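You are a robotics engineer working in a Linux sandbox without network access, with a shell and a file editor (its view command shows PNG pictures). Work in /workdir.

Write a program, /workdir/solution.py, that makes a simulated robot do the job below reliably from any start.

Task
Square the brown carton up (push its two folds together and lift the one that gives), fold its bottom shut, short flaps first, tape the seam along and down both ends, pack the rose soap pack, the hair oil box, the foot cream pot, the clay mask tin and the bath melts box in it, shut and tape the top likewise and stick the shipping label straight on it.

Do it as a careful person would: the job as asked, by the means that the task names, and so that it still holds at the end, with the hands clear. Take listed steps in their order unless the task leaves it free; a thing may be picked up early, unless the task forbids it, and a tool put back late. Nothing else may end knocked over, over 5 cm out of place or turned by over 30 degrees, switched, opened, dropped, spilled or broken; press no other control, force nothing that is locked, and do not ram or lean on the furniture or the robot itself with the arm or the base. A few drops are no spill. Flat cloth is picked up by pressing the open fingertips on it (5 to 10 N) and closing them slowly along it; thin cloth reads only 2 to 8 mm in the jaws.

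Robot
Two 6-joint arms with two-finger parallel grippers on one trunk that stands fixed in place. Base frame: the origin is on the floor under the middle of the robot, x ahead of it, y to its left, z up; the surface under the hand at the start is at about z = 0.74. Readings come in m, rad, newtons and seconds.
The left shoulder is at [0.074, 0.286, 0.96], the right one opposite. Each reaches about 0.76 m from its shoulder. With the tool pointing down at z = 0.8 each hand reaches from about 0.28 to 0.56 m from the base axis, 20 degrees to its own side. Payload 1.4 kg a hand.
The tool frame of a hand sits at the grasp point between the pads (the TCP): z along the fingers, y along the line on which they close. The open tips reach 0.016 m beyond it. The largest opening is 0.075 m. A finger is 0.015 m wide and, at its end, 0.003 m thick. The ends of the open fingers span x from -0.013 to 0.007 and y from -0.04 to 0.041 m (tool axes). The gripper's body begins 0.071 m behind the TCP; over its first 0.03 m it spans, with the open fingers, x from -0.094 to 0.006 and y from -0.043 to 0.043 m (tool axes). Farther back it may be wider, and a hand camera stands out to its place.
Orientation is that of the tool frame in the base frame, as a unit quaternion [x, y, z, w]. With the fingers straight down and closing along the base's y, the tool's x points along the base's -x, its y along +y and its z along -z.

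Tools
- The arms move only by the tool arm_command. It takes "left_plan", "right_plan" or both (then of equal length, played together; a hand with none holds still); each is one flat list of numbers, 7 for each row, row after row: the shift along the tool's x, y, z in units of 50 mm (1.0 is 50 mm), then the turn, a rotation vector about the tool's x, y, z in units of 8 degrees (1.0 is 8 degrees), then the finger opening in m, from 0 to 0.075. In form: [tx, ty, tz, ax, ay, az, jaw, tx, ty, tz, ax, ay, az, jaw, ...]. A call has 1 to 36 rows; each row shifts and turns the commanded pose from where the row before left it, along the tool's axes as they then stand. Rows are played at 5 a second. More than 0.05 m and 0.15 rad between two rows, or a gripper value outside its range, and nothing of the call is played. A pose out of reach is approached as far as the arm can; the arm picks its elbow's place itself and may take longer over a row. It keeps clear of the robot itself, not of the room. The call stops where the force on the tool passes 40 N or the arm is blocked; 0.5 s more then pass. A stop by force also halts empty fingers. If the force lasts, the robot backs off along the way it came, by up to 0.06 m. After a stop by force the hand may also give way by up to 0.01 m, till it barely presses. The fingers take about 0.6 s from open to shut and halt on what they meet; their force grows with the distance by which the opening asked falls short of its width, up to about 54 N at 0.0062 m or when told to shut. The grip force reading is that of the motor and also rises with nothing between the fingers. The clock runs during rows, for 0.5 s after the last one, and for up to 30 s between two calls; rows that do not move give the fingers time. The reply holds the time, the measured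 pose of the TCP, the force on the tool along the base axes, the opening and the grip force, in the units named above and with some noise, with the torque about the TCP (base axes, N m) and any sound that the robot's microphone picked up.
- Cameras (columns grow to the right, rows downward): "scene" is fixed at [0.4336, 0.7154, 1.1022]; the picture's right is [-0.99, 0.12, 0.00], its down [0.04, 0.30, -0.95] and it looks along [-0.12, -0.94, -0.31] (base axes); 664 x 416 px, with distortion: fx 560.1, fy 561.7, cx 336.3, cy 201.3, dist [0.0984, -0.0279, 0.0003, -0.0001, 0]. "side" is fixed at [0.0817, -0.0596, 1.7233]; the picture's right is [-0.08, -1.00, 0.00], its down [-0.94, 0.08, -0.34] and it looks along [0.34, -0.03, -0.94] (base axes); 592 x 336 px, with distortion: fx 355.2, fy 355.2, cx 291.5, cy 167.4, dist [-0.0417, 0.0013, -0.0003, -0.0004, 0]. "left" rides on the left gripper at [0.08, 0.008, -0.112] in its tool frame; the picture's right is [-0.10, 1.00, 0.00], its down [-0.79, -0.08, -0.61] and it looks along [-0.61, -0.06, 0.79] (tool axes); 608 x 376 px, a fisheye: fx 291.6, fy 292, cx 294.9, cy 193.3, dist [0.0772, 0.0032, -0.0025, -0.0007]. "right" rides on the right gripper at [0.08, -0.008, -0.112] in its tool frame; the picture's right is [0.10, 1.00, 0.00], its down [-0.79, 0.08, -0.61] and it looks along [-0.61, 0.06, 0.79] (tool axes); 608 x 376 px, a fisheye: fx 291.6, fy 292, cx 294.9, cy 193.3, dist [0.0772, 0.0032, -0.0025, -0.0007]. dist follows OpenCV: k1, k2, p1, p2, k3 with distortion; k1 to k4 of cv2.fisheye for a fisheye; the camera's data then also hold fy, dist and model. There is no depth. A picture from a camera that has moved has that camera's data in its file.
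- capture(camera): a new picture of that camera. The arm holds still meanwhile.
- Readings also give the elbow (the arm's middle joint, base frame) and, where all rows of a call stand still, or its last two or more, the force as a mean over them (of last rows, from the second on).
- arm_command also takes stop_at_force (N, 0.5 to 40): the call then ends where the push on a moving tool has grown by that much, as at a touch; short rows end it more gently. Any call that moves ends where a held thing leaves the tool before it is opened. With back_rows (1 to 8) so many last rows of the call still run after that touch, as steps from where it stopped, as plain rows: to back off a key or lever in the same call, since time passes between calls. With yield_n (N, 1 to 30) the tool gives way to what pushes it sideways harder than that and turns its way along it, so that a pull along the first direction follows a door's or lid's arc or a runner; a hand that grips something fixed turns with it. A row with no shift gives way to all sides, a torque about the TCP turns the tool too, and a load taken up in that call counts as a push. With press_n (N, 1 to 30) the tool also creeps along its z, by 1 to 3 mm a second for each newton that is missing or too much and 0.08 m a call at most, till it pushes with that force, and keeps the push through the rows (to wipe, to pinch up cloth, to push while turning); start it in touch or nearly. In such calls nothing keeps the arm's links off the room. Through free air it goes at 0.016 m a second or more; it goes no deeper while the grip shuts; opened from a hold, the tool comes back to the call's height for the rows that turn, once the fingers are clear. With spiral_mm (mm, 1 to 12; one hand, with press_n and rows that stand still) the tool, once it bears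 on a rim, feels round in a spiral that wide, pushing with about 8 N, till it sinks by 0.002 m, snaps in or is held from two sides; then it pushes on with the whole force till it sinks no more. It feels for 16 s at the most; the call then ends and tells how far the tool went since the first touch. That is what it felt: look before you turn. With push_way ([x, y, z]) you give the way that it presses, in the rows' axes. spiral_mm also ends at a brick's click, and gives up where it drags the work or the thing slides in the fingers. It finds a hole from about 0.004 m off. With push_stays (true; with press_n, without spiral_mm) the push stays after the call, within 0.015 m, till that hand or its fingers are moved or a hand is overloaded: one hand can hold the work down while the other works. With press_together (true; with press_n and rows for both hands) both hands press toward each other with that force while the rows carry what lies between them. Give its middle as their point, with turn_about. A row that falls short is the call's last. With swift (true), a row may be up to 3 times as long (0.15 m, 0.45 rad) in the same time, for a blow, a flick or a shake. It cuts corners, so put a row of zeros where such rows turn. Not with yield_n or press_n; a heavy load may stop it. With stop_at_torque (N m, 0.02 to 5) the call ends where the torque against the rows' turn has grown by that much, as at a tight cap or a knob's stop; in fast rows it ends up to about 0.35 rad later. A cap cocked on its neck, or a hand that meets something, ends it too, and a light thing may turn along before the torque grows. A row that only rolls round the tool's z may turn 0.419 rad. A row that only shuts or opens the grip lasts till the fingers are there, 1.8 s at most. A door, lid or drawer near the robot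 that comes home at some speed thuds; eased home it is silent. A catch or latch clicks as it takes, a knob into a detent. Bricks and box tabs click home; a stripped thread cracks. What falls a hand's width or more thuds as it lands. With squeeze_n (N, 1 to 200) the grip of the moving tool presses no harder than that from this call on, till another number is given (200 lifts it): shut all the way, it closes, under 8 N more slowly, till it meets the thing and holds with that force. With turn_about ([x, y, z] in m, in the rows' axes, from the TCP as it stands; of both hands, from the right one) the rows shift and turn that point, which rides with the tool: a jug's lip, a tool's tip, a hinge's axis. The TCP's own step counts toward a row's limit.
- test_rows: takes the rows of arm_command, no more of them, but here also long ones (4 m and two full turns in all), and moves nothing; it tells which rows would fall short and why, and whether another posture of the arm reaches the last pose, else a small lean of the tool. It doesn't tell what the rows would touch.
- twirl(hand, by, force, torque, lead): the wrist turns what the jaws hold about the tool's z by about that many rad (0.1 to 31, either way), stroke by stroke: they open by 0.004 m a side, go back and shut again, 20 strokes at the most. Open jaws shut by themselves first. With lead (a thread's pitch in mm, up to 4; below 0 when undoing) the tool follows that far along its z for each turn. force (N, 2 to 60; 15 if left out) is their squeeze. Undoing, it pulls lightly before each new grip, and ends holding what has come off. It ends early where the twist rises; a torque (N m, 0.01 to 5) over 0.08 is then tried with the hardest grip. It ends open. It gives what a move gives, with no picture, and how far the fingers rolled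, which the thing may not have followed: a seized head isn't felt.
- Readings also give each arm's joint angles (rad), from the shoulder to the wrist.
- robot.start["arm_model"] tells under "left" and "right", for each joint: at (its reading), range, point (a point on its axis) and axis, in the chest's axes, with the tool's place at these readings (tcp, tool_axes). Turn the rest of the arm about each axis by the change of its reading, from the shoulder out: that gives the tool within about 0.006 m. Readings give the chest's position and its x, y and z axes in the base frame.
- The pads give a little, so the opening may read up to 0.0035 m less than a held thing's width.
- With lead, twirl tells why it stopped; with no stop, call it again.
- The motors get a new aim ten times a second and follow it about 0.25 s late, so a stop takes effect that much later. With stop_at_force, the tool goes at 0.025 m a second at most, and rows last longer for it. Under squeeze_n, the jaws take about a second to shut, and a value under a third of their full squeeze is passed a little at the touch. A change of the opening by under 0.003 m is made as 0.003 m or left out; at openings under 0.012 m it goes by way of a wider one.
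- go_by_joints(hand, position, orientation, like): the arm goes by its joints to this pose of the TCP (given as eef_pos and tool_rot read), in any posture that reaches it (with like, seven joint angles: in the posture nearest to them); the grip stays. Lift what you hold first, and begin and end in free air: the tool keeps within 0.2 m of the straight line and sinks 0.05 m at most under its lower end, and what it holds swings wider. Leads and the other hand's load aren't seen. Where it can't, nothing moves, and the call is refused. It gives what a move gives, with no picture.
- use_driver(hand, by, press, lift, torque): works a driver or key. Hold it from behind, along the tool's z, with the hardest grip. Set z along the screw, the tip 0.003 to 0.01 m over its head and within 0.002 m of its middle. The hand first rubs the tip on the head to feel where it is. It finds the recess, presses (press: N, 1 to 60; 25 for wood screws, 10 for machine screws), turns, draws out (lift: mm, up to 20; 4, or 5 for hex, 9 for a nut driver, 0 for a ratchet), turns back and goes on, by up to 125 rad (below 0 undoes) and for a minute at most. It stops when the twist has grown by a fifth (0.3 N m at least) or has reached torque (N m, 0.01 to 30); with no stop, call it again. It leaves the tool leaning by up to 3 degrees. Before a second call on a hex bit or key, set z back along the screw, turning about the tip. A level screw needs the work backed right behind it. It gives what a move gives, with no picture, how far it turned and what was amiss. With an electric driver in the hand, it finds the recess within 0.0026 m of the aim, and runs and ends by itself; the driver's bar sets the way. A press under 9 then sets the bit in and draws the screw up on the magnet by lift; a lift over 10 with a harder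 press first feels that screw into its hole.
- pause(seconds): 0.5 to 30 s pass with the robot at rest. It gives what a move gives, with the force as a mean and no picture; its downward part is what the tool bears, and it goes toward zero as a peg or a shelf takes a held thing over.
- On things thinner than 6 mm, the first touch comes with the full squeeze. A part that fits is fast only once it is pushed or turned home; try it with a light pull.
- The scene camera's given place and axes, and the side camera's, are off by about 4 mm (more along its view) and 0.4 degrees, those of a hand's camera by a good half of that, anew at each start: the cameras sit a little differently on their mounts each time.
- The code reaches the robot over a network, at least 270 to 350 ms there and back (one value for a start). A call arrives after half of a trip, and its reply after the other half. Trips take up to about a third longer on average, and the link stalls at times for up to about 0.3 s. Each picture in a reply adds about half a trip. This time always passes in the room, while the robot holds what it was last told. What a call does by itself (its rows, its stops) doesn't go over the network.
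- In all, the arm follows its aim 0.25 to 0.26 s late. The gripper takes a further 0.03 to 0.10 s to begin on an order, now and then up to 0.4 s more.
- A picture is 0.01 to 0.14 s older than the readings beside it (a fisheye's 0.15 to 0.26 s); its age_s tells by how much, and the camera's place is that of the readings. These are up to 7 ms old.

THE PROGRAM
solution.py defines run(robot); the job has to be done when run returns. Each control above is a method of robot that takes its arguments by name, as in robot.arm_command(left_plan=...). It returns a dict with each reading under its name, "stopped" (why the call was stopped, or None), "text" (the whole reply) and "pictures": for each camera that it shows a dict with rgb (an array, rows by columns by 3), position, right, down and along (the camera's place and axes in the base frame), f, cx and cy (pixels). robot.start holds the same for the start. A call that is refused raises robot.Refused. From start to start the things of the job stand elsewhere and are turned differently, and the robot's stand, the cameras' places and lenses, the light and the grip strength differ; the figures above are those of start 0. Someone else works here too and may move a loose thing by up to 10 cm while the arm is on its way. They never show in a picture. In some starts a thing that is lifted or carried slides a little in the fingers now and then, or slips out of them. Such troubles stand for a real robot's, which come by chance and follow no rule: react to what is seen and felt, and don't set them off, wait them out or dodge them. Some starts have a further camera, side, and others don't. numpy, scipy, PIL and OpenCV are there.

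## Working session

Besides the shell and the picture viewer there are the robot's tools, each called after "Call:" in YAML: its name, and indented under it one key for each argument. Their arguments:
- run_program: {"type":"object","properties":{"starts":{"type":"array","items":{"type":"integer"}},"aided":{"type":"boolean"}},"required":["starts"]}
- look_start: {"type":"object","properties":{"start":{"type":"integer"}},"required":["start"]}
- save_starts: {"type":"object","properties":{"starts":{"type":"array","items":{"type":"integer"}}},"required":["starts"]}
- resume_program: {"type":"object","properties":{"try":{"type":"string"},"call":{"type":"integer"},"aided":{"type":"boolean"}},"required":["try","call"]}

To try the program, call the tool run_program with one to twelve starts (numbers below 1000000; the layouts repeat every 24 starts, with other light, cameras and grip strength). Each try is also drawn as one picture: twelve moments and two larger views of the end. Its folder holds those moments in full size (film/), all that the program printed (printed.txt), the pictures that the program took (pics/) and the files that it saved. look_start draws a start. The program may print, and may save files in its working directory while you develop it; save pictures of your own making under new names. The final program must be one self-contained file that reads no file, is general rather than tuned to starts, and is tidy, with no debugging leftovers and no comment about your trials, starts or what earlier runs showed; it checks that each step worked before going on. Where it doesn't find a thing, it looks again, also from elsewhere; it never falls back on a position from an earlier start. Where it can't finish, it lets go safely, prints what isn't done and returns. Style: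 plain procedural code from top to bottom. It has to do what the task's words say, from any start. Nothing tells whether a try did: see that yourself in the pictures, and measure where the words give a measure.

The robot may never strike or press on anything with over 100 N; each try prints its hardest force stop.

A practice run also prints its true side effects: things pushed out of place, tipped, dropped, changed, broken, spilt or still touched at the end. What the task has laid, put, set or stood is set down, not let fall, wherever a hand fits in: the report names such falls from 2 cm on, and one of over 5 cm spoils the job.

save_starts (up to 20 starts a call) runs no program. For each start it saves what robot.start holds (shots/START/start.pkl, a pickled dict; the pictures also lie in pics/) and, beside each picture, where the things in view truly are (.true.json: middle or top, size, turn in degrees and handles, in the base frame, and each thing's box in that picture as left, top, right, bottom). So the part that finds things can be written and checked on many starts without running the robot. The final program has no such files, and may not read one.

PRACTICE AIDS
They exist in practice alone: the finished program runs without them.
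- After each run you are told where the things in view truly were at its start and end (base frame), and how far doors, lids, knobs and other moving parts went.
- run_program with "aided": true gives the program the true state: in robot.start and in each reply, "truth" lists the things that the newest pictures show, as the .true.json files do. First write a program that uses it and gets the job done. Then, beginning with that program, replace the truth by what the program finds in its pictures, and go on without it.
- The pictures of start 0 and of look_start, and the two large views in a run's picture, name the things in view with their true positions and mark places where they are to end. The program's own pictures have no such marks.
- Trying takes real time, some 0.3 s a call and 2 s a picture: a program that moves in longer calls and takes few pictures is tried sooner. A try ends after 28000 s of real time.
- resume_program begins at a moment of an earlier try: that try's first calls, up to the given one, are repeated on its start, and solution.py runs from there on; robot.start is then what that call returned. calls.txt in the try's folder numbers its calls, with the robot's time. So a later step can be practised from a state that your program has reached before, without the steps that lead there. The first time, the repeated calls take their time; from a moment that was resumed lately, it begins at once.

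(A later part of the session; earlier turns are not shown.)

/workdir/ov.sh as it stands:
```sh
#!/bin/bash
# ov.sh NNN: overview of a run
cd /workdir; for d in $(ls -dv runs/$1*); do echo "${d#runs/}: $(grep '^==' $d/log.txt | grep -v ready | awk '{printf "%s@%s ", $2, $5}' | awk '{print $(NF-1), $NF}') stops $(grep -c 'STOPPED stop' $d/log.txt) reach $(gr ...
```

Call:
run_program:
  starts: [0,7,9,13,16,20,21,23]
  aided: true

```text
start 0: the program ran to its end; ended at 962 s after 452 calls; force stops 0; side effects: none; picture: runs/095_start0/film.png
truly, at the start (base frame, m): brown carton middle [0.355, -0.184, 0.742], turned -65.0 degrees; rose soap pack middle [0.277, 0.166, 0.754], turned -105.0 degrees; brown carton inside top [0.316, -0.201, 0.818], turned -65.0 degrees; hair oil box middle [0.352, 0.128, 0.757], turned -99.0 degrees; foot cream pot middle [0.267, -0.01, 0.759], turned 115.0 degrees; clay mask tin middle [0.46, -0.009, 0.754], turned 36.0 degrees; bath melts box middle [0.569, -0.179, 0.758], turned -163.0 degrees; shipping label middle [0.459, 0.178, 0.815], turned -87.0 degrees; brown carton left wall middle [0.342, -0.156, 0.748], turned to 2.0 degrees (shut 90.0, open 0.0); brown carton left bottom flap middle [0.267, -0.191, 0.748], turned to 0.0 degrees (shut 90.0, open 0.0); brown carton front bottom flap middle [0.276, -0.22, 0.742], turned to 0.0 degrees (shut 90.0, open 0.0); brown carton left top flap middle [0.417, -0.122, 0.748], turned to 0.0 degrees (shut 90.0, open 0.0); brown carton back wall middle [0.418, -0.32, 0.751], turned to 178.0 degrees (shut 90.0, open 0.0); brown carton front top flap middle [0.433, -0.147, 0.742], turned to 0.0 degrees (shut 90.0, open 0.0); brown carton back bottom flap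 middle [0.339, -0.356, 0.751], turned to 0.0 degrees (shut 90.0, open 0.0); brown carton back top flap middle [0.496, -0.283, 0.751], turned to 0.0 degrees (shut 90.0, open 0.0)
truly, at the end (base frame, m): brown carton middle [0.4, -0.042, 0.877], turned -30.0 degrees; rose soap pack middle [0.277, 0.166, 0.754], turned -105.0 degrees; brown carton inside top [0.445, 0.021, 0.919], turned -30.0 degrees; hair oil box middle [0.351, 0.129, 0.757], turned -98.0 degrees; foot cream pot middle [0.267, -0.01, 0.759], turned 115.0 degrees; bath melts box middle [0.569, -0.179, 0.758], turned -163.0 degrees; shipping label middle [0.459, 0.178, 0.815], turned -87.0 degrees; purple face cloth middle [0.302, 0.384, 0.768], its own corners [[0.325, 0.497, 0.743], [0.361, 0.38, 0.745], [0.268, 0.27, 0.743], [0.366, 0.402, 0.786]], 21% lying open; teal tape gun middle [0.399, -0.501, 0.769], turned 23.0 degrees; brown carton left wall middle [0.349, 0.078, 0.893], turned to 89.5 degrees (shut 90.0, open 0.0); brown carton left bottom flap middle [0.387, 0.055, 0.931], turned to 89.6 degrees (shut 90.0, open 0.0); blue sleep shorts middle [0.557, 0.356, 0.772], its own corners (two of the hem, then the upper outer ends) [[0.605, 0.316, 0.741], [0.585, 0.426, 0.741], [0.608, 0.443, 0.766], [0.648, 0.313, 0.745]], the middle of its top edge [0.565, 0.441, 0.785], 19% lying open; brown carton left top flap middle [0.338, 0.084, 0.811], turned to -2.1 degrees (shut 90.0, open 0.0); sponge middle [0.28, -0.8, 0.856]; label feeder middle [0.485, 0.179, 0.777], turned -87.0 degrees; brown carton back wall middle [0.479, 0.09, 0.877], turned to 90.5 degrees (shut 90.0, open 0.0)
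truly, parts that move: brown carton left wall turns from 90 (shut) to 0 (open) degrees: 2 at the start, 2 to 106 on the way, 89.5 at the end; brown carton left bottom flap turns from 90 (shut) to 0 (open) degrees: 0 at the start, 0 to 124.9 on the way, 89.6 at the end; brown carton front bottom flap turns from 90 (shut) to 0 (open) degrees: 0 at the start, -2.7 to 90.3 on the way, 87.6 at the end; brown carton left top flap turns from 90 (shut) to 0 (open) degrees: 0 at the start, -2.1 to 1.1 on the way, -2.1 at the end; brown carton back wall turns from 90 (shut) to 0 (open) degrees: 178 at the start, 47.8 to 178 on the way, 90.5 at the end; brown carton front top flap turns from 90 (shut) to 0 (open) degrees: 0 at the start, 0 to 2.3 on the way, 1.1 at the end; brown carton back bottom flap turns from 90 (shut) to 0 (open) degrees: 0 at the start, -30 to 90.3 on the way, 87.4 at the end; brown carton back top flap turns from 90 (shut) to 0 (open) degrees: 0 at the start, -3.8 to 1.5 on the way, 0.9 at the end
Trouble: the carton is not seen.
Trouble: the carton is not seen.
Not done: tape the bottom, turn the carton over, open its top, pack the rose soap pack, pack the hair oil box, pack the foot cream pot, pack the clay mask tin, pack the bath melts box, fold the short top flaps, fold the long top flaps, tape the top, stick the label on, put the tape gun back, draw the hands back.

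start 7: the program ran to its end; ended at 1703 s after 948 calls; force stops 0; side effects: none; picture: runs/095_start7/film.png
truly, at the start (base frame, m): brown carton middle [0.43, -0.193, 0.742], turned -77.0 degrees; rose soap pack middle [0.336, 0.162, 0.754], turned 76.0 degrees; brown carton inside top [0.389, -0.202, 0.818], turned -77.0 degrees; hair oil box middle [0.485, 0.008, 0.757], turned -63.0 degrees; foot cream pot middle [0.371, -0.025, 0.759], turned -120.0 degrees; clay mask tin middle [0.294, -0.045, 0.754], turned 4.0 degrees; bath melts box middle [0.625, 0.051, 0.758], turned 146.0 degrees; shipping label middle [0.431, 0.181, 0.815], turned -83.0 degrees; purple face cloth middle [0.352, 0.385, 0.768], its own corners [[0.375, 0.497, 0.743], [0.411, 0.38, 0.745], [0.318, 0.27, 0.743], [0.416, 0.402, 0.786]], 21% lying open; brown carton left bottom flap middle [0.343, -0.181, 0.748], turned to 0.0 degrees (shut 90.0, open 0.0); brown carton front bottom flap middle [0.346, -0.212, 0.742], turned to 0.0 degrees (shut 90.0, open 0.0); brown carton left wall middle [0.424, -0.163, 0.748], turned to 2.0 degrees (shut 90.0, open 0.0); brown carton left top flap middle [0.504, -0.146, 0.748], turned to 0.0 degrees (shut 90.0, open 0.0); brown carton front top flap middle [0.515, -0.174, 0.742], turned to 0.0 degrees (shut 90.0, open 0.0); brown carton back bottom flap middle [0.379, -0.358, 0.751], turned to 0.0 degrees (shut 90.0, open 0.0); label feeder middle [0.457, 0.184, 0.777], turned -83.0 degrees
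truly, at the end (base frame, m): brown carton middle [0.54, 0.007, 0.79], turned -35.0 degrees; shipping label middle [0.48, -0.087, 0.84], turned -123.0 degrees; purple face cloth middle [0.352, 0.385, 0.768], its own corners [[0.375, 0.497, 0.743], [0.411, 0.38, 0.745], [0.318, 0.27, 0.743], [0.416, 0.402, 0.786]], 21% lying open; teal tape gun middle [0.452, -0.529, 0.769], turned 9.0 degrees; label feeder middle [0.457, 0.184, 0.777], turned -83.0 degrees; sponge middle [0.33, -0.8, 0.856]; brown carton back wall middle [0.454, -0.12, 0.79], turned to 90.5 degrees (shut 90.0, open 0.0); brown carton back top flap middle [0.476, -0.088, 0.838], turned to 90.0 degrees (shut 90.0, open 0.0)
truly, parts that move: brown carton left bottom flap turns from 90 (shut) to 0 (open) degrees: 0 at the start, 0 to 125.9 on the way, 89.7 at the end; brown carton front bottom flap turns from 90 (shut) to 0 (open) degrees: 0 at the start, -2.2 to 90.3 on the way, 90 at the end; brown carton left wall turns from 90 (shut) to 0 (open) degrees: 2 at the start, 2 to 104.4 on the way, 89.5 at the end; brown carton left top flap turns from 90 (shut) to 0 (open) degrees: 0 at the start, -81.5 to 129 on the way, 89.8 at the end; brown carton front top flap turns from 90 (shut) to 0 (open) degrees: 0 at the start, -37.5 to 90.3 on the way, 90.1 at the end; brown carton back bottom flap turns from 90 (shut) to 0 (open) degrees: 0 at the start, -15.1 to 90.3 on the way, 90 at the end; brown carton back wall turns from 90 (shut) to 0 (open) degrees: 178 at the start, 45.4 to 178 on the way, 90.5 at the end; brown carton right bottom flap turns from 90 (shut) to 0 (open) degrees: -0 at the start, -0.8 to 129.1 on the way, 89.7 at the end
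The carton is packed, sealed and labelled.

start 9: the program ran to its end; ended at 860 s after 421 calls; force stops 0; side effects: none; picture: runs/095_start9/film.png
truly, at the start (base frame, m): rose soap pack middle [0.383, 0.198, 0.754], turned -70.0 degrees; brown carton inside top [0.433, -0.155, 0.818], turned -90.0 degrees; hair oil box middle [0.634, 0.006, 0.757], turned -27.0 degrees; foot cream pot middle [0.357, 0.051, 0.759], turned -60.0 degrees; clay mask tin middle [0.465, 0.035, 0.754], turned -105.0 degrees; bath melts box middle [0.539, 0.004, 0.758], turned -179.0 degrees; shipping label middle [0.59, 0.115, 0.815], turned -90.0 degrees; brown carton left bottom flap middle [0.393, -0.125, 0.748], turned to 0.0 degrees (shut 90.0, open 0.0); brown carton front bottom flap middle [0.389, -0.155, 0.742], turned to 0.0 degrees (shut 90.0, open 0.0); brown carton left wall middle [0.475, -0.125, 0.748], turned to 2.0 degrees (shut 90.0, open 0.0); brown carton back bottom flap middle [0.389, -0.305, 0.751], turned to 0.0 degrees (shut 90.0, open 0.0); brown carton right bottom flap middle [0.393, -0.335, 0.744], turned to -0.0 degrees (shut 90.0, open 0.0); brown carton back wall middle [0.475, -0.305, 0.751], turned to 178.0 degrees (shut 90.0, open 0.0); purple face cloth middle [0.402, 0.384, 0.768], its own corners [[0.425, 0.497, 0.743], [0.461, 0.38, 0.745], [0.368, 0.27, 0.743], [0.466, 0.402, 0.786]], 21% lying open; brown carton left top flap middle [0.557, -0.125, 0.748], turned to 0.0 degrees (shut 90.0, open 0.0); label feeder middle [0.616, 0.115, 0.777], turned -90.0 degrees
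truly, at the end (base frame, m): brown carton middle [0.423, -0.056, 0.876], turned -35.0 degrees; rose soap pack middle [0.383, 0.198, 0.754], turned -70.0 degrees; brown carton inside top [0.468, -0.007, 0.933], turned -35.0 degrees; hair oil box middle [0.636, -0.004, 0.757], turned -55.0 degrees; foot cream pot middle [0.358, 0.053, 0.759], turned -61.0 degrees; shipping label middle [0.59, 0.115, 0.815], turned -90.0 degrees; purple face cloth middle [0.402, 0.384, 0.768], its own corners [[0.425, 0.497, 0.743], [0.461, 0.38, 0.745], [0.368, 0.27, 0.743], [0.466, 0.402, 0.786]], 21% lying open; teal tape gun middle [0.517, -0.492, 0.769], turned 35.0 degrees; brown carton left wall middle [0.381, 0.064, 0.91], turned to 90.0 degrees (shut 90.0, open 0.0); brown carton left top flap middle [0.382, 0.086, 0.83], turned to 1.3 degrees (shut 90.0, open 0.0); brown carton left bottom flap middle [0.412, 0.031, 0.946], turned to 89.9 degrees (shut 90.0, open 0.0); sponge middle [0.38, -0.8, 0.856]; brown carton front bottom flap middle [0.445, -0.039, 0.931], turned to 90.2 degrees (shut 90.0, open 0.0)
truly, parts that move: brown carton left bottom flap turns from 90 (shut) to 0 (open) degrees: 0 at the start, -0.8 to 119.2 on the way, 89.9 at the end; brown carton front bottom flap turns from 90 (shut) to 0 (open) degrees: 0 at the start, -2.1 to 90.3 on the way, 90.2 at the end; brown carton left wall turns from 90 (shut) to 0 (open) degrees: 2 at the start, 2 to 108.1 on the way, 90 at the end; brown carton back bottom flap turns from 90 (shut) to 0 (open) degrees: 0 at the start, -13.9 to 90.3 on the way, 90.2 at the end; brown carton right bottom flap turns from 90 (shut) to 0 (open) degrees: -0 at the start, -0.2 to 129 on the way, 89.9 at the end; brown carton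 back wall turns from 90 (shut) to 0 (open) degrees: 178 at the start, 45.1 to 178 on the way, 90 at the end; brown carton left top flap turns from 90 (shut) to 0 (open) degrees: 0 at the start, 0 to 1.4 on the way, 1.3 at the end; brown carton right wall turns from 90 (shut) to 0 (open) degrees: 2 at the start, 2 to 134.9 on the way, 90 at the end
Trouble: the carton is not seen.
Not done: tape the bottom, turn the carton over, open its top, pack the rose soap pack, pack the hair oil box, pack the foot cream pot, pack the clay mask tin, pack the bath melts box, fold the short top flaps, fold the long top flaps, tape the top, stick the label on, put the tape gun back, draw the hands back.

start 13: the program ran to its end; ended at 1381 s after 759 calls; force stops 0; side effects: none; picture: runs/095_start13/film.png
truly, at the start (base frame, m): brown carton middle [0.325, -0.255, 0.742], turned -90.0 degrees; rose soap pack middle [0.238, 0.093, 0.754], turned -129.0 degrees; brown carton inside top [0.283, -0.255, 0.818], turned -90.0 degrees; hair oil box middle [0.363, 0.101, 0.757], turned -93.0 degrees; foot cream pot middle [0.404, -0.108, 0.759], turned 154.0 degrees; clay mask tin middle [0.241, -0.004, 0.754], turned 39.0 degrees; bath melts box middle [0.582, -0.062, 0.758], turned -176.0 degrees; shipping label middle [0.44, 0.015, 0.815], turned -90.0 degrees; brown carton left wall middle [0.325, -0.225, 0.748], turned to 2.0 degrees (shut 90.0, open 0.0); purple face cloth middle [0.252, 0.284, 0.768], its own corners [[0.275, 0.397, 0.743], [0.311, 0.28, 0.745], [0.218, 0.17, 0.743], [0.316, 0.302, 0.786]], 21% lying open; brown carton left bottom flap middle [0.243, -0.225, 0.748], turned to 0.0 degrees (shut 90.0, open 0.0); brown carton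 front bottom flap middle [0.239, -0.255, 0.742], turned to 0.0 degrees (shut 90.0, open 0.0); brown carton left top flap middle [0.407, -0.225, 0.748], turned to 0.0 degrees (shut 90.0, open 0.0); brown carton front top flap middle [0.411, -0.255, 0.742], turned to 0.0 degrees (shut 90.0, open 0.0); brown carton back wall middle [0.325, -0.405, 0.751], turned to 178.0 degrees (shut 90.0, open 0.0); brown carton back bottom flap middle [0.239, -0.405, 0.751], turned to 0.0 degrees (shut 90.0, open 0.0)
truly, at the end (base frame, m): brown carton middle [0.492, -0.18, 0.79], turned -63.0 degrees; rose soap pack middle [0.477, -0.252, 0.761], turned 119.0 degrees; brown carton inside top [0.424, -0.215, 0.748], turned -63.0 degrees; hair oil box middle [0.438, -0.162, 0.764], turned -57.0 degrees; foot cream pot middle [0.374, -0.174, 0.766], turned -143.0 degrees; clay mask tin middle [0.4, -0.226, 0.758], turned 76.0 degrees; bath melts box middle [0.432, 0.171, 0.765], turned -152.0 degrees; shipping label middle [0.44, 0.015, 0.815], turned -90.0 degrees; brown carton back top flap middle [0.355, -0.252, 0.876], turned to -2.8 degrees (shut 90.0, open 0.0); purple face cloth middle [0.251, 0.284, 0.767], its own corners [[0.276, 0.397, 0.743], [0.311, 0.28, 0.745], [0.213, 0.179, 0.743], [0.315, 0.301, 0.787]], 22% lying open; brown carton right top flap middle [0.483, -0.33, 0.866], turned to -34.6 degrees (shut 90.0, open 0.0); brown carton back wall middle [0.356, -0.251, 0.79], turned to 90.6 degrees (shut 90.0, open 0.0); brown carton right wall middle [0.473, -0.31, 0.79], turned to 89.4 degrees (shut 90.0, open 0.0); teal tape gun middle [0.358, -0.626, 0.769], turned 9.0 degrees; brown carton back bottom flap middle [0.39, -0.234, 0.742], turned to 89.9 degrees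 (shut 90.0, open 0.0); brown carton right bottom flap middle [0.455, -0.277, 0.746], turned to 89.7 degrees (shut 90.0, open 0.0)
truly, parts that move: brown carton left wall turns from 90 (shut) to 0 (open) degrees: 2 at the start, 2 to 108.5 on the way, 89.4 at the end; brown carton left bottom flap turns from 90 (shut) to 0 (open) degrees: 0 at the start, -0.5 to 122.2 on the way, 89.7 at the end; brown carton front bottom flap turns from 90 (shut) to 0 (open) degrees: 0 at the start, -3.4 to 90.3 on the way, 89.9 at the end; brown carton left top flap turns from 90 (shut) to 0 (open) degrees: 0 at the start, -68.8 to 5.6 on the way, -38.6 at the end; brown carton front top flap turns from 90 (shut) to 0 (open) degrees: 0 at the start, -30.6 to 1.4 on the way, -15 at the end; brown carton back wall turns from 90 (shut) to 0 (open) degrees: 178 at the start, 45 to 178 on the way, 90.6 at the end; brown carton back bottom flap turns from 90 (shut) to 0 (open) degrees: 0 at the start, -26.4 to 90.3 on the way, 89.9 at the end; brown carton back top flap turns from 90 (shut) to 0 (open) degrees: 0 at the start, -15.3 to 1.2 on the way, -2.8 at the end
Trouble: the bath melts box is not seen.
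Trouble: the bath melts box is not seen.
Trouble: the bath melts box is not seen.
Not done: pack the bath melts box, fold the short top flaps, fold the long top flaps, tape the top, stick the label on, put the tape gun back, draw the hands back.

start 16: the program ran to its end; ended at 1720 s after 947 calls; force stops 0; side effects: none; picture: runs/095_start16/film.png
truly, at the start (base frame, m): brown carton middle [0.448, -0.114, 0.742], turned -93.0 degrees; rose soap pack middle [0.329, 0.239, 0.754], turned -40.0 degrees; brown carton inside top [0.406, -0.111, 0.818], turned -93.0 degrees; hair oil box middle [0.441, 0.251, 0.757], turned 68.0 degrees; foot cream pot middle [0.356, 0.053, 0.759], turned 83.0 degrees; clay mask tin middle [0.486, 0.046, 0.754], turned -177.0 degrees; bath melts box middle [0.662, -0.028, 0.758], turned 131.0 degrees; shipping label middle [0.542, 0.166, 0.815], turned -85.0 degrees; purple face cloth middle [0.352, 0.435, 0.768], its own corners [[0.375, 0.547, 0.743], [0.41, 0.43, 0.745], [0.318, 0.32, 0.743], [0.416, 0.452, 0.786]], 21% lying open; brown carton front bottom flap middle [0.362, -0.109, 0.742], turned to 0.0 degrees (shut 90.0, open 0.0); brown carton left bottom flap middle [0.368, -0.079, 0.748], turned to 0.0 degrees (shut 90.0, open 0.0); brown carton back bottom flap middle [0.353, -0.258, 0.751], turned to 0.0 degrees (shut 90.0, open 0.0); brown carton right bottom flap middle [0.356, -0.289, 0.744], turned to -0.0 degrees (shut 90.0, open 0.0); brown carton left wall middle [0.45, -0.084, 0.748], turned to 2.0 degrees (shut 90.0, open 0.0); brown carton back wall middle [0.44, -0.263, 0.751], turned to 178.0 degrees (shut 90.0, open 0.0); brown carton right wall middle [0.438, -0.294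, 0.744], turned to 2.0 degrees (shut 90.0, open 0.0)
truly, at the end (base frame, m): brown carton middle [0.487, -0.195, 0.79], turned -60.0 degrees; shipping label middle [0.39, -0.252, 0.84], turned -151.0 degrees; purple face cloth middle [0.352, 0.435, 0.768], its own corners [[0.375, 0.547, 0.743], [0.41, 0.43, 0.745], [0.318, 0.32, 0.743], [0.416, 0.452, 0.786]], 21% lying open; brown carton back top flap middle [0.388, -0.254, 0.838], turned to 90.3 degrees (shut 90.0, open 0.0); brown carton back wall middle [0.355, -0.273, 0.79], turned to 91.0 degrees (shut 90.0, open 0.0); brown carton right top flap middle [0.455, -0.294, 0.834], turned to 90.0 degrees (shut 90.0, open 0.0); brown carton left top flap middle [0.388, -0.174, 0.834], turned to 90.0 degrees (shut 90.0, open 0.0); brown carton right wall middle [0.474, -0.327, 0.79], turned to 89.0 degrees (shut 90.0, open 0.0); brown carton front top flap middle [0.454, -0.214, 0.838], turned to 90.2 degrees (shut 90.0, open 0.0); brown carton back bottom flap middle [0.388, -0.254, 0.742], turned to 90.0 degrees (shut 90.0, open 0.0); sponge middle [0.33, -0.75, 0.856]; teal tape gun middle [0.487, -0.49, 0.769], turned 4.0 degrees; brown carton left wall middle [0.368, -0.141, 0.79], turned to 89.0 degrees (shut 90.0, open 0.0); brown carton left bottom flap middle [0.388, -0.174, 0.745], turned to 89.7 degrees (shut 90.0, open 0.0); soap dispenser pump middle [0.2, -0.84, 0.998], slid to -0.0 (shut 0.0, open 0.013); soap dispenser middle [0.19, -0.84, 0.908], turned -180.0 degrees
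truly, parts that move: brown carton front bottom flap turns from 90 (shut) to 0 (open) degrees: 0 at the start, -2.2 to 90.3 on the way, 90 at the end; brown carton left bottom flap turns from 90 (shut) to 0 (open) degrees: 0 at the start, 0 to 128.2 on the way, 89.7 at the end; brown carton back bottom flap turns from 90 (shut) to 0 (open) degrees: 0 at the start, -15 to 90.3 on the way, 90 at the end; brown carton right bottom flap turns from 90 (shut) to 0 (open) degrees: -0 at the start, -0.3 to 126.9 on the way, 89.7 at the end; brown carton left wall turns from 90 (shut) to 0 (open) degrees: 2 at the start, 2 to 105.3 on the way, 89 at the end; brown carton back wall turns from 90 (shut) to 0 (open) degrees: 178 at the start, 45.1 to 178 on the way, 91 at the end; brown carton right wall turns from 90 (shut) to 0 (open) degrees: 2 at the start, 2 to 134.9 on the way, 89 at the end; brown carton right top flap turns from 90 (shut) to 0 (open) degrees: -0 at the start, -61.7 to 130.4 on the way, 90 at the end
Trouble: a thing has slipped from the fingers.
Trouble: the short flaps are not folded.
The carton is packed, sealed and labelled.

start 20: the program ran to its end; ended at 815 s after 402 calls; force stops 0; side effects: none; picture: runs/095_start20/film.png
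truly, at the start (base frame, m): brown carton middle [0.464, -0.145, 0.742], turned -70.0 degrees; rose soap pack middle [0.452, 0.07, 0.754], turned -65.0 degrees; brown carton inside top [0.424, -0.159, 0.818], turned -70.0 degrees; hair oil box middle [0.439, 0.172, 0.757], turned 12.0 degrees; foot cream pot middle [0.335, 0.149, 0.759], turned -119.0 degrees; clay mask tin middle [0.413, 0.253, 0.754], turned -99.0 degrees; bath melts box middle [0.601, 0.05, 0.758], turned 72.0 degrees; shipping label middle [0.571, 0.207, 0.815], turned -88.0 degrees; brown carton left bottom flap middle [0.376, -0.145, 0.748], turned to 0.0 degrees (shut 90.0, open 0.0); brown carton front bottom flap middle [0.383, -0.174, 0.742], turned to 0.0 degrees (shut 90.0, open 0.0); brown carton left wall middle [0.454, -0.116, 0.748], turned to 2.0 degrees (shut 90.0, open 0.0); label feeder middle [0.597, 0.208, 0.777], turned -88.0 degrees; purple face cloth middle [0.402, 0.435, 0.768], its own corners [[0.425, 0.547, 0.743], [0.46, 0.43, 0.745], [0.368, 0.321, 0.743], [0.466, 0.452, 0.786]], 21% lying open; brown carton back bottom flap middle [0.434, -0.315, 0.751], turned to 0.0 degrees (shut 90.0, open 0.0); brown carton left top flap middle [0.531, -0.088, 0.748], turned to 0.0 degrees (shut 90.0, open 0.0); brown carton front top flap middle [0.545, -0.115, 0.742], turned to 0.0 degrees (shut 90.0, open 0.0)
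truly, at the end (base frame, m): brown carton middle [0.416, -0.001, 0.861], turned -22.0 degrees; brown carton inside top [0.441, 0.06, 0.919], turned -22.0 degrees; foot cream pot middle [0.335, 0.149, 0.759], turned -119.0 degrees; clay mask tin middle [0.413, 0.253, 0.754], turned -99.0 degrees; bath melts box middle [0.601, 0.05, 0.758], turned 72.0 degrees; shipping label middle [0.571, 0.207, 0.815], turned -88.0 degrees; purple face cloth middle [0.402, 0.435, 0.768], its own corners [[0.425, 0.547, 0.743], [0.46, 0.43, 0.745], [0.368, 0.321, 0.743], [0.466, 0.452, 0.786]], 21% lying open; teal tape gun middle [0.446, -0.443, 0.769], turned 33.0 degrees; brown carton left wall middle [0.346, 0.109, 0.878], turned to 89.3 degrees (shut 90.0, open 0.0); brown carton left bottom flap middle [0.378, 0.085, 0.921], turned to 89.9 degrees (shut 90.0, open 0.0); brown carton back wall middle [0.474, 0.137, 0.895], turned to 90.7 degrees (shut 90.0, open 0.0); brown carton left top flap middle [0.354, 0.126, 0.798], turned to 0.5 degrees (shut 90.0, open 0.0); sponge middle [0.38, -0.75, 0.856]; brown carton back bottom flap middle [0.456, 0.093, 0.934], turned to 90.2 degrees (shut 90.0, open 0.0); soap dish middle [0.05, -0.75, 0.852], turned -180.0 degrees; soap dispenser middle [0.24, -0.84, 0.908], turned -180.0 degrees
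truly, parts that move: brown carton left bottom flap turns from 90 (shut) to 0 (open) degrees: 0 at the start, -0.2 to 126.4 on the way, 89.9 at the end; brown carton front bottom flap turns from 90 (shut) to 0 (open) degrees: 0 at the start, -2.6 to 90.3 on the way, 90.2 at the end; brown carton left wall turns from 90 (shut) to 0 (open) degrees: 2 at the start, 2 to 102.9 on the way, 89.3 at the end; brown carton back bottom flap turns from 90 (shut) to 0 (open) degrees: 0 at the start, -15.9 to 90.3 on the way, 90.2 at the end; brown carton left top flap turns from 90 (shut) to 0 (open) degrees: 0 at the start, 0 to 0.5 on the way, 0.5 at the end; brown carton front top flap turns from 90 (shut) to 0 (open) degrees: 0 at the start, 0 to 2.1 on the way, 1.1 at the end; brown carton back wall turns from 90 (shut) to 0 (open) degrees: 178 at the start, 48.5 to 178 on the way, 90.7 at the end; brown carton right bottom flap turns from 90 (shut) to 0 (open) degrees: -0 at the start, -0.2 to 127.3 on the way, 89.9 at the end
Trouble: the carton is not seen.
Not done: tape the bottom, turn the carton over, open its top, pack the rose soap pack, pack the hair oil box, pack the foot cream pot, pack the clay mask tin, pack the bath melts box, fold the short top flaps, fold the long top flaps, tape the top, stick the label on, put the tape gun back, draw the hands back.

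start 21: the program ran to its end; ended at 1700 s after 908 calls; force stops 3, the hardest at 44 N; side effects: none; picture: runs/095_start21/film.png
truly, at the start (base frame, m): brown carton middle [0.425, -0.055, 0.742], turned -90.0 degrees; rose soap pack middle [0.282, 0.244, 0.754], turned -91.0 degrees; brown carton inside top [0.383, -0.055, 0.818], turned -90.0 degrees; hair oil box middle [0.371, 0.323, 0.757], turned -178.0 degrees; foot cream pot middle [0.379, 0.224, 0.759], turned 116.0 degrees; clay mask tin middle [0.375, 0.123, 0.754], turned 92.0 degrees; bath melts box middle [0.611, 0.04, 0.758], turned -162.0 degrees; shipping label middle [0.54, 0.215, 0.815], turned -90.0 degrees; brown carton left bottom flap middle [0.343, -0.025, 0.748], turned to 0.0 degrees (shut 90.0, open 0.0); brown carton front bottom flap middle [0.339, -0.055, 0.742], turned to 0.0 degrees (shut 90.0, open 0.0); purple face cloth middle [0.352, 0.485, 0.768], its own corners [[0.375, 0.597, 0.743], [0.41, 0.48, 0.745], [0.318, 0.37, 0.743], [0.416, 0.502, 0.786]], 21% lying open; brown carton back bottom flap middle [0.339, -0.205, 0.751], turned to 0.0 degrees (shut 90.0, open 0.0); brown carton left wall middle [0.425, -0.025, 0.748], turned to 2.0 degrees (shut 90.0, open 0.0); brown carton right bottom flap middle [0.343, -0.235, 0.744], turned to -0.0 degrees (shut 90.0, open 0.0); brown carton back wall middle [0.425, -0.205, 0.751], turned to 178.0 degrees (shut 90.0, open 0.0); brown carton left top flap middle [0.507, -0.025, 0.748], turned to 0.0 degrees (shut 90.0, open 0.0)
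truly, at the end (base frame, m): brown carton middle [0.481, -0.147, 0.79], turned -56.0 degrees; shipping label middle [0.54, 0.215, 0.815], turned -90.0 degrees; purple face cloth middle [0.352, 0.485, 0.768], its own corners [[0.375, 0.597, 0.743], [0.41, 0.48, 0.745], [0.318, 0.37, 0.743], [0.416, 0.502, 0.786]], 21% lying open; brown carton back top flap middle [0.383, -0.222, 0.861], turned to 53.0 degrees (shut 90.0, open 0.0); brown carton back wall middle [0.358, -0.239, 0.79], turned to 92.4 degrees (shut 90.0, open 0.0); brown carton right top flap middle [0.457, -0.251, 0.835], turned to 88.7 degrees (shut 90.0, open 0.0); sponge middle [0.33, -0.7, 0.856]; brown carton right wall middle [0.48, -0.281, 0.79], turned to 87.6 degrees (shut 90.0, open 0.0); brown carton left top flap middle [0.382, -0.135, 0.835], turned to 88.7 degrees (shut 90.0, open 0.0); brown carton front top flap middle [0.456, -0.164, 0.861], turned to 53.1 degrees (shut 90.0, open 0.0); soap dispenser pump middle [0.2, -0.79, 0.998], slid to -0.0 (shut 0.0, open 0.013); brown carton back bottom flap middle [0.389, -0.217, 0.742], turned to 90.0 degrees (shut 90.0, open 0.0); soap dispenser middle [0.19, -0.79, 0.908], turned -180.0 degrees; brown carton left wall middle [0.359, -0.105, 0.79], turned to 87.6 degrees (shut 90.0, open 0.0); soap dish middle [0.0, -0.7, 0.852], turned -180.0 degrees; brown carton left bottom flap middle [0.382, -0.135, 0.745], turned to 89.7 degrees (shut 90.0, open 0.0)
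truly, parts that move: brown carton left bottom flap turns from 90 (shut) to 0 (open) degrees: 0 at the start, 0 to 124.6 on the way, 89.7 at the end; brown carton front bottom flap turns from 90 (shut) to 0 (open) degrees: 0 at the start, -2.1 to 90.3 on the way, 90 at the end; brown carton back bottom flap turns from 90 (shut) to 0 (open) degrees: 0 at the start, -23.2 to 90.3 on the way, 90 at the end; brown carton left wall turns from 90 (shut) to 0 (open) degrees: 2 at the start, 2 to 94.1 on the way, 87.6 at the end; brown carton right bottom flap turns from 90 (shut) to 0 (open) degrees: -0 at the start, -0.4 to 125.6 on the way, 89.7 at the end; brown carton back wall turns from 90 (shut) to 0 (open) degrees: 178 at the start, 45.1 to 178 on the way, 92.4 at the end; brown carton left top flap turns from 90 (shut) to 0 (open) degrees: 0 at the start, -60.5 to 125.1 on the way, 88.7 at the end; soap dispenser pump slides from 0 (shut) to 13 (open) mm: -0 at the start, -0 to -0 on the way, -0 at the end
Trouble: the tape does not hold the seam.
Trouble: the gun is not seen.
Trouble: the gun is not seen.
Not done: tape the top, stick the label on, put the tape gun back, draw the hands back.

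start 23: the program ran to its end; ended at 608 s after 266 calls; force stops 2, the hardest at 50 N; side effects: none; picture: runs/095_start23/film.png
truly, at the start (base frame, m): brown carton middle [0.521, -0.244, 0.742], turned -106.0 degrees; rose soap pack middle [0.392, 0.014, 0.754], turned 162.0 degrees; brown carton inside top [0.48, -0.232, 0.818], turned -106.0 degrees; hair oil box middle [0.516, 0.074, 0.757], turned -126.0 degrees; foot cream pot middle [0.369, -0.108, 0.759], turned -56.0 degrees; clay mask tin middle [0.513, -0.049, 0.754], turned 157.0 degrees; bath melts box middle [0.65, -0.112, 0.758], turned -78.0 degrees; shipping label middle [0.621, 0.032, 0.815], turned -81.0 degrees; purple face cloth middle [0.402, 0.284, 0.768], its own corners [[0.425, 0.397, 0.743], [0.461, 0.28, 0.745], [0.368, 0.17, 0.743], [0.466, 0.302, 0.786]], 21% lying open; brown carton back bottom flap middle [0.396, -0.364, 0.751], turned to 0.0 degrees (shut 90.0, open 0.0); brown carton right bottom flap middle [0.391, -0.394, 0.744], turned to -0.0 degrees (shut 90.0, open 0.0); brown carton front bottom flap middle [0.438, -0.22, 0.742], turned to 0.0 degrees (shut 90.0, open 0.0); brown carton left bottom flap middle [0.45, -0.192, 0.748], turned to 0.0 degrees (shut 90.0, open 0.0); brown carton back wall middle [0.479, -0.388, 0.751], turned to 178.0 degrees (shut 90.0, open 0.0); brown carton right wall middle [0.471, -0.417, 0.744], turned to 2.0 degrees (shut 90.0, open 0.0); brown carton left wall middle [0.529, -0.215, 0.748], turned to 2.0 degrees (shut 90.0, open 0.0)
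truly, at the end (base frame, m): brown carton middle [0.492, -0.121, 0.76], turned -69.0 degrees; rose soap pack middle [0.392, 0.014, 0.754], turned 162.0 degrees; brown carton inside top [0.458, -0.147, 0.836], turned -69.0 degrees; hair oil box middle [0.516, 0.074, 0.757], turned -126.0 degrees; foot cream pot middle [0.342, -0.05, 0.759], turned -62.0 degrees; clay mask tin middle [0.49, -0.005, 0.754], turned 151.0 degrees; bath melts box middle [0.418, 0.095, 0.758], turned -60.0 degrees; shipping label middle [0.624, 0.033, 0.827], turned -81.0 degrees; brown carton back bottom flap middle [0.429, -0.179, 0.928], turned to -23.6 degrees (shut 90.0, open 0.0); purple face cloth middle [0.402, 0.284, 0.768], its own corners [[0.425, 0.397, 0.743], [0.461, 0.28, 0.745], [0.368, 0.17, 0.743], [0.466, 0.302, 0.786]], 21% lying open; brown carton right bottom flap middle [0.467, -0.223, 0.826], turned to 63.8 degrees (shut 90.0, open 0.0); brown carton back wall middle [0.506, -0.147, 0.91], turned to 92.1 degrees (shut 90.0, open 0.0); brown carton right wall middle [0.536, -0.233, 0.818], turned to 87.9 degrees (shut 90.0, open 0.0); brown carton front bottom flap middle [0.411, -0.152, 0.763], turned to 1.9 degrees (shut 90.0, open 0.0); brown carton left bottom flap middle [0.421, -0.089, 0.846], turned to 70.8 degrees (shut 90.0, open 0.0); teal tape gun middle [0.541, -0.599, 0.769], turned 16.0 degrees
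truly, parts that move: brown carton back bottom flap turns from 90 (shut) to 0 (open) degrees: 0 at the start, -28.4 to 11.6 on the way, -23.6 at the end; brown carton right bottom flap turns from 90 (shut) to 0 (open) degrees: -0 at the start, -2 to 109.3 on the way, 63.8 at the end; brown carton front bottom flap turns from 90 (shut) to 0 (open) degrees: 0 at the start, -2.9 to 7.2 on the way, 1.9 at the end; brown carton left bottom flap turns from 90 (shut) to 0 (open) degrees: 0 at the start, 0 to 120.3 on the way, 70.8 at the end; brown carton back wall turns from 90 (shut) to 0 (open) degrees: 178 at the start, 45 to 178 on the way, 92.1 at the end; brown carton right wall turns from 90 (shut) to 0 (open) degrees: 2 at the start, 2 to 135 on the way, 87.9 at the end; brown carton left wall turns from 90 (shut) to 0 (open) degrees: 2 at the start, 2 to 116.7 on the way, 87.9 at the end; brown carton right top flap turns from 90 (shut) to 0 (open) degrees: -0 at the start, -0.1 to 1.3 on the way, 1.2 at the end
Trouble: the carton is not seen.
Not done: fold the long bottom flaps, tape the bottom, turn the carton over, open its top, pack the rose soap pack, pack the hair oil box, pack the foot cream pot, pack the clay mask tin, pack the bath melts box, fold the short top flaps, fold the long top flaps, tape the top, stick the label on, put the tape gun back, draw the hands back.
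```

```bash
cd /workdir; ./ov.sh 095
```

```text
095_start0: 3@209 4@261 stops 1 reach 3
    after ready5: TROUBLE [390] the carton is not seen
    after ready5: TROUBLE [436] the carton is not seen
095_start7: 17@946 18@948 stops 0 reach 0
095_start9: 3@204 4@256 stops 0 reach 0
    after ready5: TROUBLE [397] the carton is not seen
095_start13: 10@616 11@644 stops 1 reach 38
    after 11: TROUBLE [678] the bath melts box is not seen
    after 11: TROUBLE [718] the bath melts box is not seen
    after 11: TROUBLE [757] the bath melts box is not seen
095_start16: 17@945 18@947 stops 1 reach 0
    after 9: TROUBLE [554] a thing has slipped from the fingers
    after 12: TROUBLE [663] the short flaps are not folded
095_start20: 3@202 4@253 stops 1 reach 0
    after ready5: TROUBLE [377] the carton is not seen
095_start21: 13@652 14@706 stops 3 reach 0
    after ready15: TROUBLE [833] the tape does not hold the seam
    after ready15: TROUBLE [875] the gun is not seen
    after ready15: TROUBLE [903] the gun is not seen
095_start23: 2@125 3@212 stops 3 reach 0
    after 3: TROUBLE [247] the carton is not seen
```

```bash
cd /workdir; for s in 0 9 20 16; do echo "## $s"; sed -n '/== ready5/,/TROUBLE\|== 5/p' runs/095_start$s/log.txt | grep -v "^travel\|^choose\|hardest\|seen gun" | awk '/^     true stz/{sub(/^ +true/," T"); printf "%s",$0;next}{printf "\n%s",$0}' | tr -s ' ' | sed 's/| l [^|]*|/|/; s/ w21\..//; s/t=[0-9]* //' | cut -c1-150 | head -24; done
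```

```text
## 0

== ready5 at call 288 
 in hand [ 0.002 -0. 0.001 1.46 -0.329 -0.588] 0.64
 [323] roll 108 12 at 125 1 14 drift -6 -10 -4 F 5 2 -1 rips 2
 [324] roll 108 12 at 125 1 14 drift -12 -11 -5 F 5 2 -1 rips 2
 [325] roll 108 12 at 124 2 15 drift -15 -12 -7 F 6 2 -1 rips 2
 [326] roll 96 12 at 118 5 17 drift -15 -15 -7 F 4 1 2 rips 3
[328] half | r 390 -153 1126 F 1 0 6
 true [0.338, -0.214, 0.864] -53.0 tilt 90 sh 89 bB=86 fB=87 T stz 13 3 16
holder [(0.025, 33), (0.025, 24), (0.025, 15)]
 [332] roll 5 12 at -6 3 16 drift -3 -15 -7 F 1 1 6 rips 6
 [337] roll -62 12 at -54 -11 14 drift -5 -7 -7 F 2 0 6 rips 8
 [338] roll -76 12 at -67 -11 14 drift -10 -1 -7 F 3 -1 4 rips 9
 seen [ 0.398 -0.164 -53.627 89.57 95.023 94.438 90.74 93.638] 0.65 err 0 4 yaw -0.6 sh 89 bB=87 fB=87
[345] held | r 253 41 1054 F -1 -2 5
 [347] roll -125 14 at -150 13 2 drift -6 -1 -1 F 3 -1 -5 rips 10
 [348] roll -125 14 at -144 9 8 drift 0 -6 2 F -2 3 -3 rips 10
 [349] roll -125 14 at -138 3 12 drift 6 -8 4 F -3 2 -4 rips 10
 [352] roll -120 -4 at -108 -7 8 drift 7 -1 -2 F -8 1 -3 rips 10
 [354] roll -120 -8 at -105 1 7 drift 7 -2 -8 F -10 -3 1 rips 10
 [356] roll -120 -22 at -103 10 3 drift 7 -8 -14 F -16 -1 9 rips 10
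 [358] roll -120 -36 at -98 9 -1 drift 7 -13 -15 F -18 0 15 rips 10
 [360] roll -120 -50 at -95 7 -4 drift 7 -15 -15 F -21 -1 17 rips 10
[360] down | r 243 53 1008 F -13 17 17
## 9

== ready5 at call 298 
 in hand [ 0.003 -0.001 0.001 0.963 -0.603 -0.31 ] 0.60
 [334] roll 96 12 at 109 -3 8 drift -6 -4 -4 F 5 2 0 rips 1
 [335] roll 70 12 at 102 -2 10 drift -12 -3 -4 F 7 1 3 rips 2
[336] half | r 413 -165 1123 F 2 0 5
 true [0.342, -0.21, 0.864] -57.0 tilt 90 sh 89 T stz 15 8 12
holder [(0.025, 33), (0.024, 24), (0.024, 15)]
 [340] roll 5 12 at -9 4 12 drift -3 -10 -4 F 2 2 5 rips 4
 [341] roll -8 12 at -18 1 12 drift 2 -11 -4 F 1 2 5 rips 4
 seen [ 0.404 -0.168 -55.787 88.818 94.999 88.11 93.113 85.865] 0.71 err 0 0 yaw 1.2 sh 89
[353] held | r 276 28 1056 F 0 -2 4
 [354] roll -102 12 at -115 8 5 drift 0 -3 -4 F 0 -2 -1 rips 9
 [355] roll -125 14 at -135 6 6 drift 6 -7 1 F 3 -2 -5 rips 9
 [361] roll -120 -8 at -105 -1 9 drift 6 -5 -9 F -8 -1 2 rips 10
 [363] roll -120 -22 at -99 3 8 drift 6 -7 -15 F -15 0 11 rips 10
 [365] roll -120 -36 at -94 5 4 drift 6 -9 -15 F -18 0 14 rips 10
 [367] roll -120 -50 at -91 6 2 drift 6 -13 -15 F -20 1 17 rips 10
[367] down | r 259 54 1010 F -11 17 17
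 true [0.354, -0.222, 0.864] -54.0 tilt 90 sh 90 bT=6 T stz -91 6 2
 [372] heard: snap
[374] steep 45 | r 274 39 1019 F 0 1 -4 T stz -130 2 -56 rips 10
[378] steep 55 | r 291 15 1029 F 1 2 -5 T stz -131 0 -64 rips 10
[381] steep 65 | r 309 -13 1037 F 0 4 -4 T stz -130 -2 -67 rips 10
## 20

== ready5 at call 280 
 in hand [ 0.004 -0.001 -0.001 0.818 -0.624 0.256] 0.65
 [315] roll 96 12 at 110 -2 8 drift -6 -5 -6 F 4 2 0 rips 1
 [316] roll 70 12 at 104 -3 10 drift -12 -4 -6 F 5 1 2 rips 2
[317] half | r 410 -165 1124 F 3 -1 4
 true [0.341, -0.212, 0.864] -54.0 tilt 90 sh 89 T stz 16 7 13
holder [(0.025, 33), (0.025, 24), (0.025, 15)]
 [321] roll 5 12 at -7 5 13 drift -3 -11 -6 F 2 3 4 rips 5
 seen [ 0.404 -0.167 -53.127 90.367 88.736 90.956 90.624 89.636] 0.79 err 2 -2 yaw -0.1 sh 89
[333] held | r 263 21 1056 F 0 -1 5
 [335] roll -125 14 at -142 11 5 drift 1 -5 -1 F 4 -2 -5 rips 10
 [336] roll -125 14 at -137 6 11 drift 7 -9 1 F -2 2 -4 rips 10
[348] down | r 250 43 997 F -5 6 -2
 true [0.338, -0.216, 0.864] -53.0 tilt 90 sh 89 bT=-2 T stz -112 0 -49
 [353] heard: snap
[355] steep 45 | r 261 33 1019 F -1 -2 -6 T stz -131 1 -57 rips 13
[359] steep 55 | r 278 9 1029 F 0 1 -5 T stz -131 -1 -64 rips 13
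[361] steep 65 | r 299 -18 1040 F 2 3 -3 T stz -127 0 -65 rips 13
[365] steep 75 | r 318 -43 1044 F 0 -2 -6 T stz -132 -1 -67 rips 13
[367] steep 85 | r 340 -74 1045 F 2 2 -3 T stz -126 -2 -66 rips 13
 seen [ 0.409 -0.151 -57.013 92.602 88.692 90.956 90.381 89.649] 0.08 err -37 -221 yaw -35.0 sh 89
 searched [ 0.391 -0.03 -21.92 86.482 86.431 88.488 84.909 89.636] 0.30 err -55 -100 yaw 0.1 sh 89
 seen [ 0.398 -0.157 -52.494 89.662 88.862 90.956 91.476 89.666] 0.05 err -47 -227 yaw -30.5 sh 89
## 16

== ready5 at call 267 
 in hand [ 0.005 -0. -0.004 0.324 -0.023 0.438] 0.59
[304] half | r 369 -168 1124 F 2 0 4
 true [0.299, -0.202, 0.864] -57.0 tilt 90 sh 89 T stz 19 2 12
holder [(0.024, 33), (0.024, 24), (0.022, 15)]
 [308] roll 5 12 at -5 2 12 drift 6 -11 -4 F 0 1 4 rips 8
 [313] roll -62 12 at -52 -9 13 drift -1 -5 -4 F 3 1 6 rips 10
 [314] roll -76 12 at -64 -11 13 drift -7 1 -4 F 4 -1 5 rips 10
 seen [ 0.365 -0.163 -57.457 89.52 97.825 83.6 96.949 87.286] 0.85 err 1 -2 yaw -0.5 sh 89
[321] held | r 235 39 1056 F -1 -3 5
 [322] roll -102 12 at -116 7 8 drift -5 0 -4 F 4 -2 -4 rips 12
 [323] roll -125 14 at -148 7 -3 drift 1 -4 2 F 4 -1 -5 rips 12
 [324] roll -125 14 at -141 3 4 drift 7 -6 8 F -3 3 -3 rips 12
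 [325] roll -125 14 at -135 0 9 drift 13 -7 11 F -4 2 -4 rips 12
[336] down | r 229 56 999 F -6 6 -1
 true [0.294, -0.21, 0.864] -56.0 tilt 90 sh 89 bT=-3 T stz -110 0 -48
[344] steep 45 | r 237 47 1020 F 0 -2 -5 T stz -129 0 -56 rips 15
[347] steep 55 | r 252 22 1030 F 0 3 -4 T stz -130 0 -63 rips 15
[351] steep 65 | r 269 -5 1038 F 0 -1 -3 T stz -132 -1 -68 rips 15
[354] steep 75 | r 288 -34 1045 F 0 0 -4 T stz -130 0 -67 rips 15
[358] steep 85 | r 307 -63 1047 F 0 0 -2 T stz -133 0 -65 rips 15
 [360] heard: snap
 seen [ 0.363 -0.163 -56.291 95.061 97.694 80.887 96.628 87.228] 0.37 err -29 42 yaw -0.3 sh 89
```

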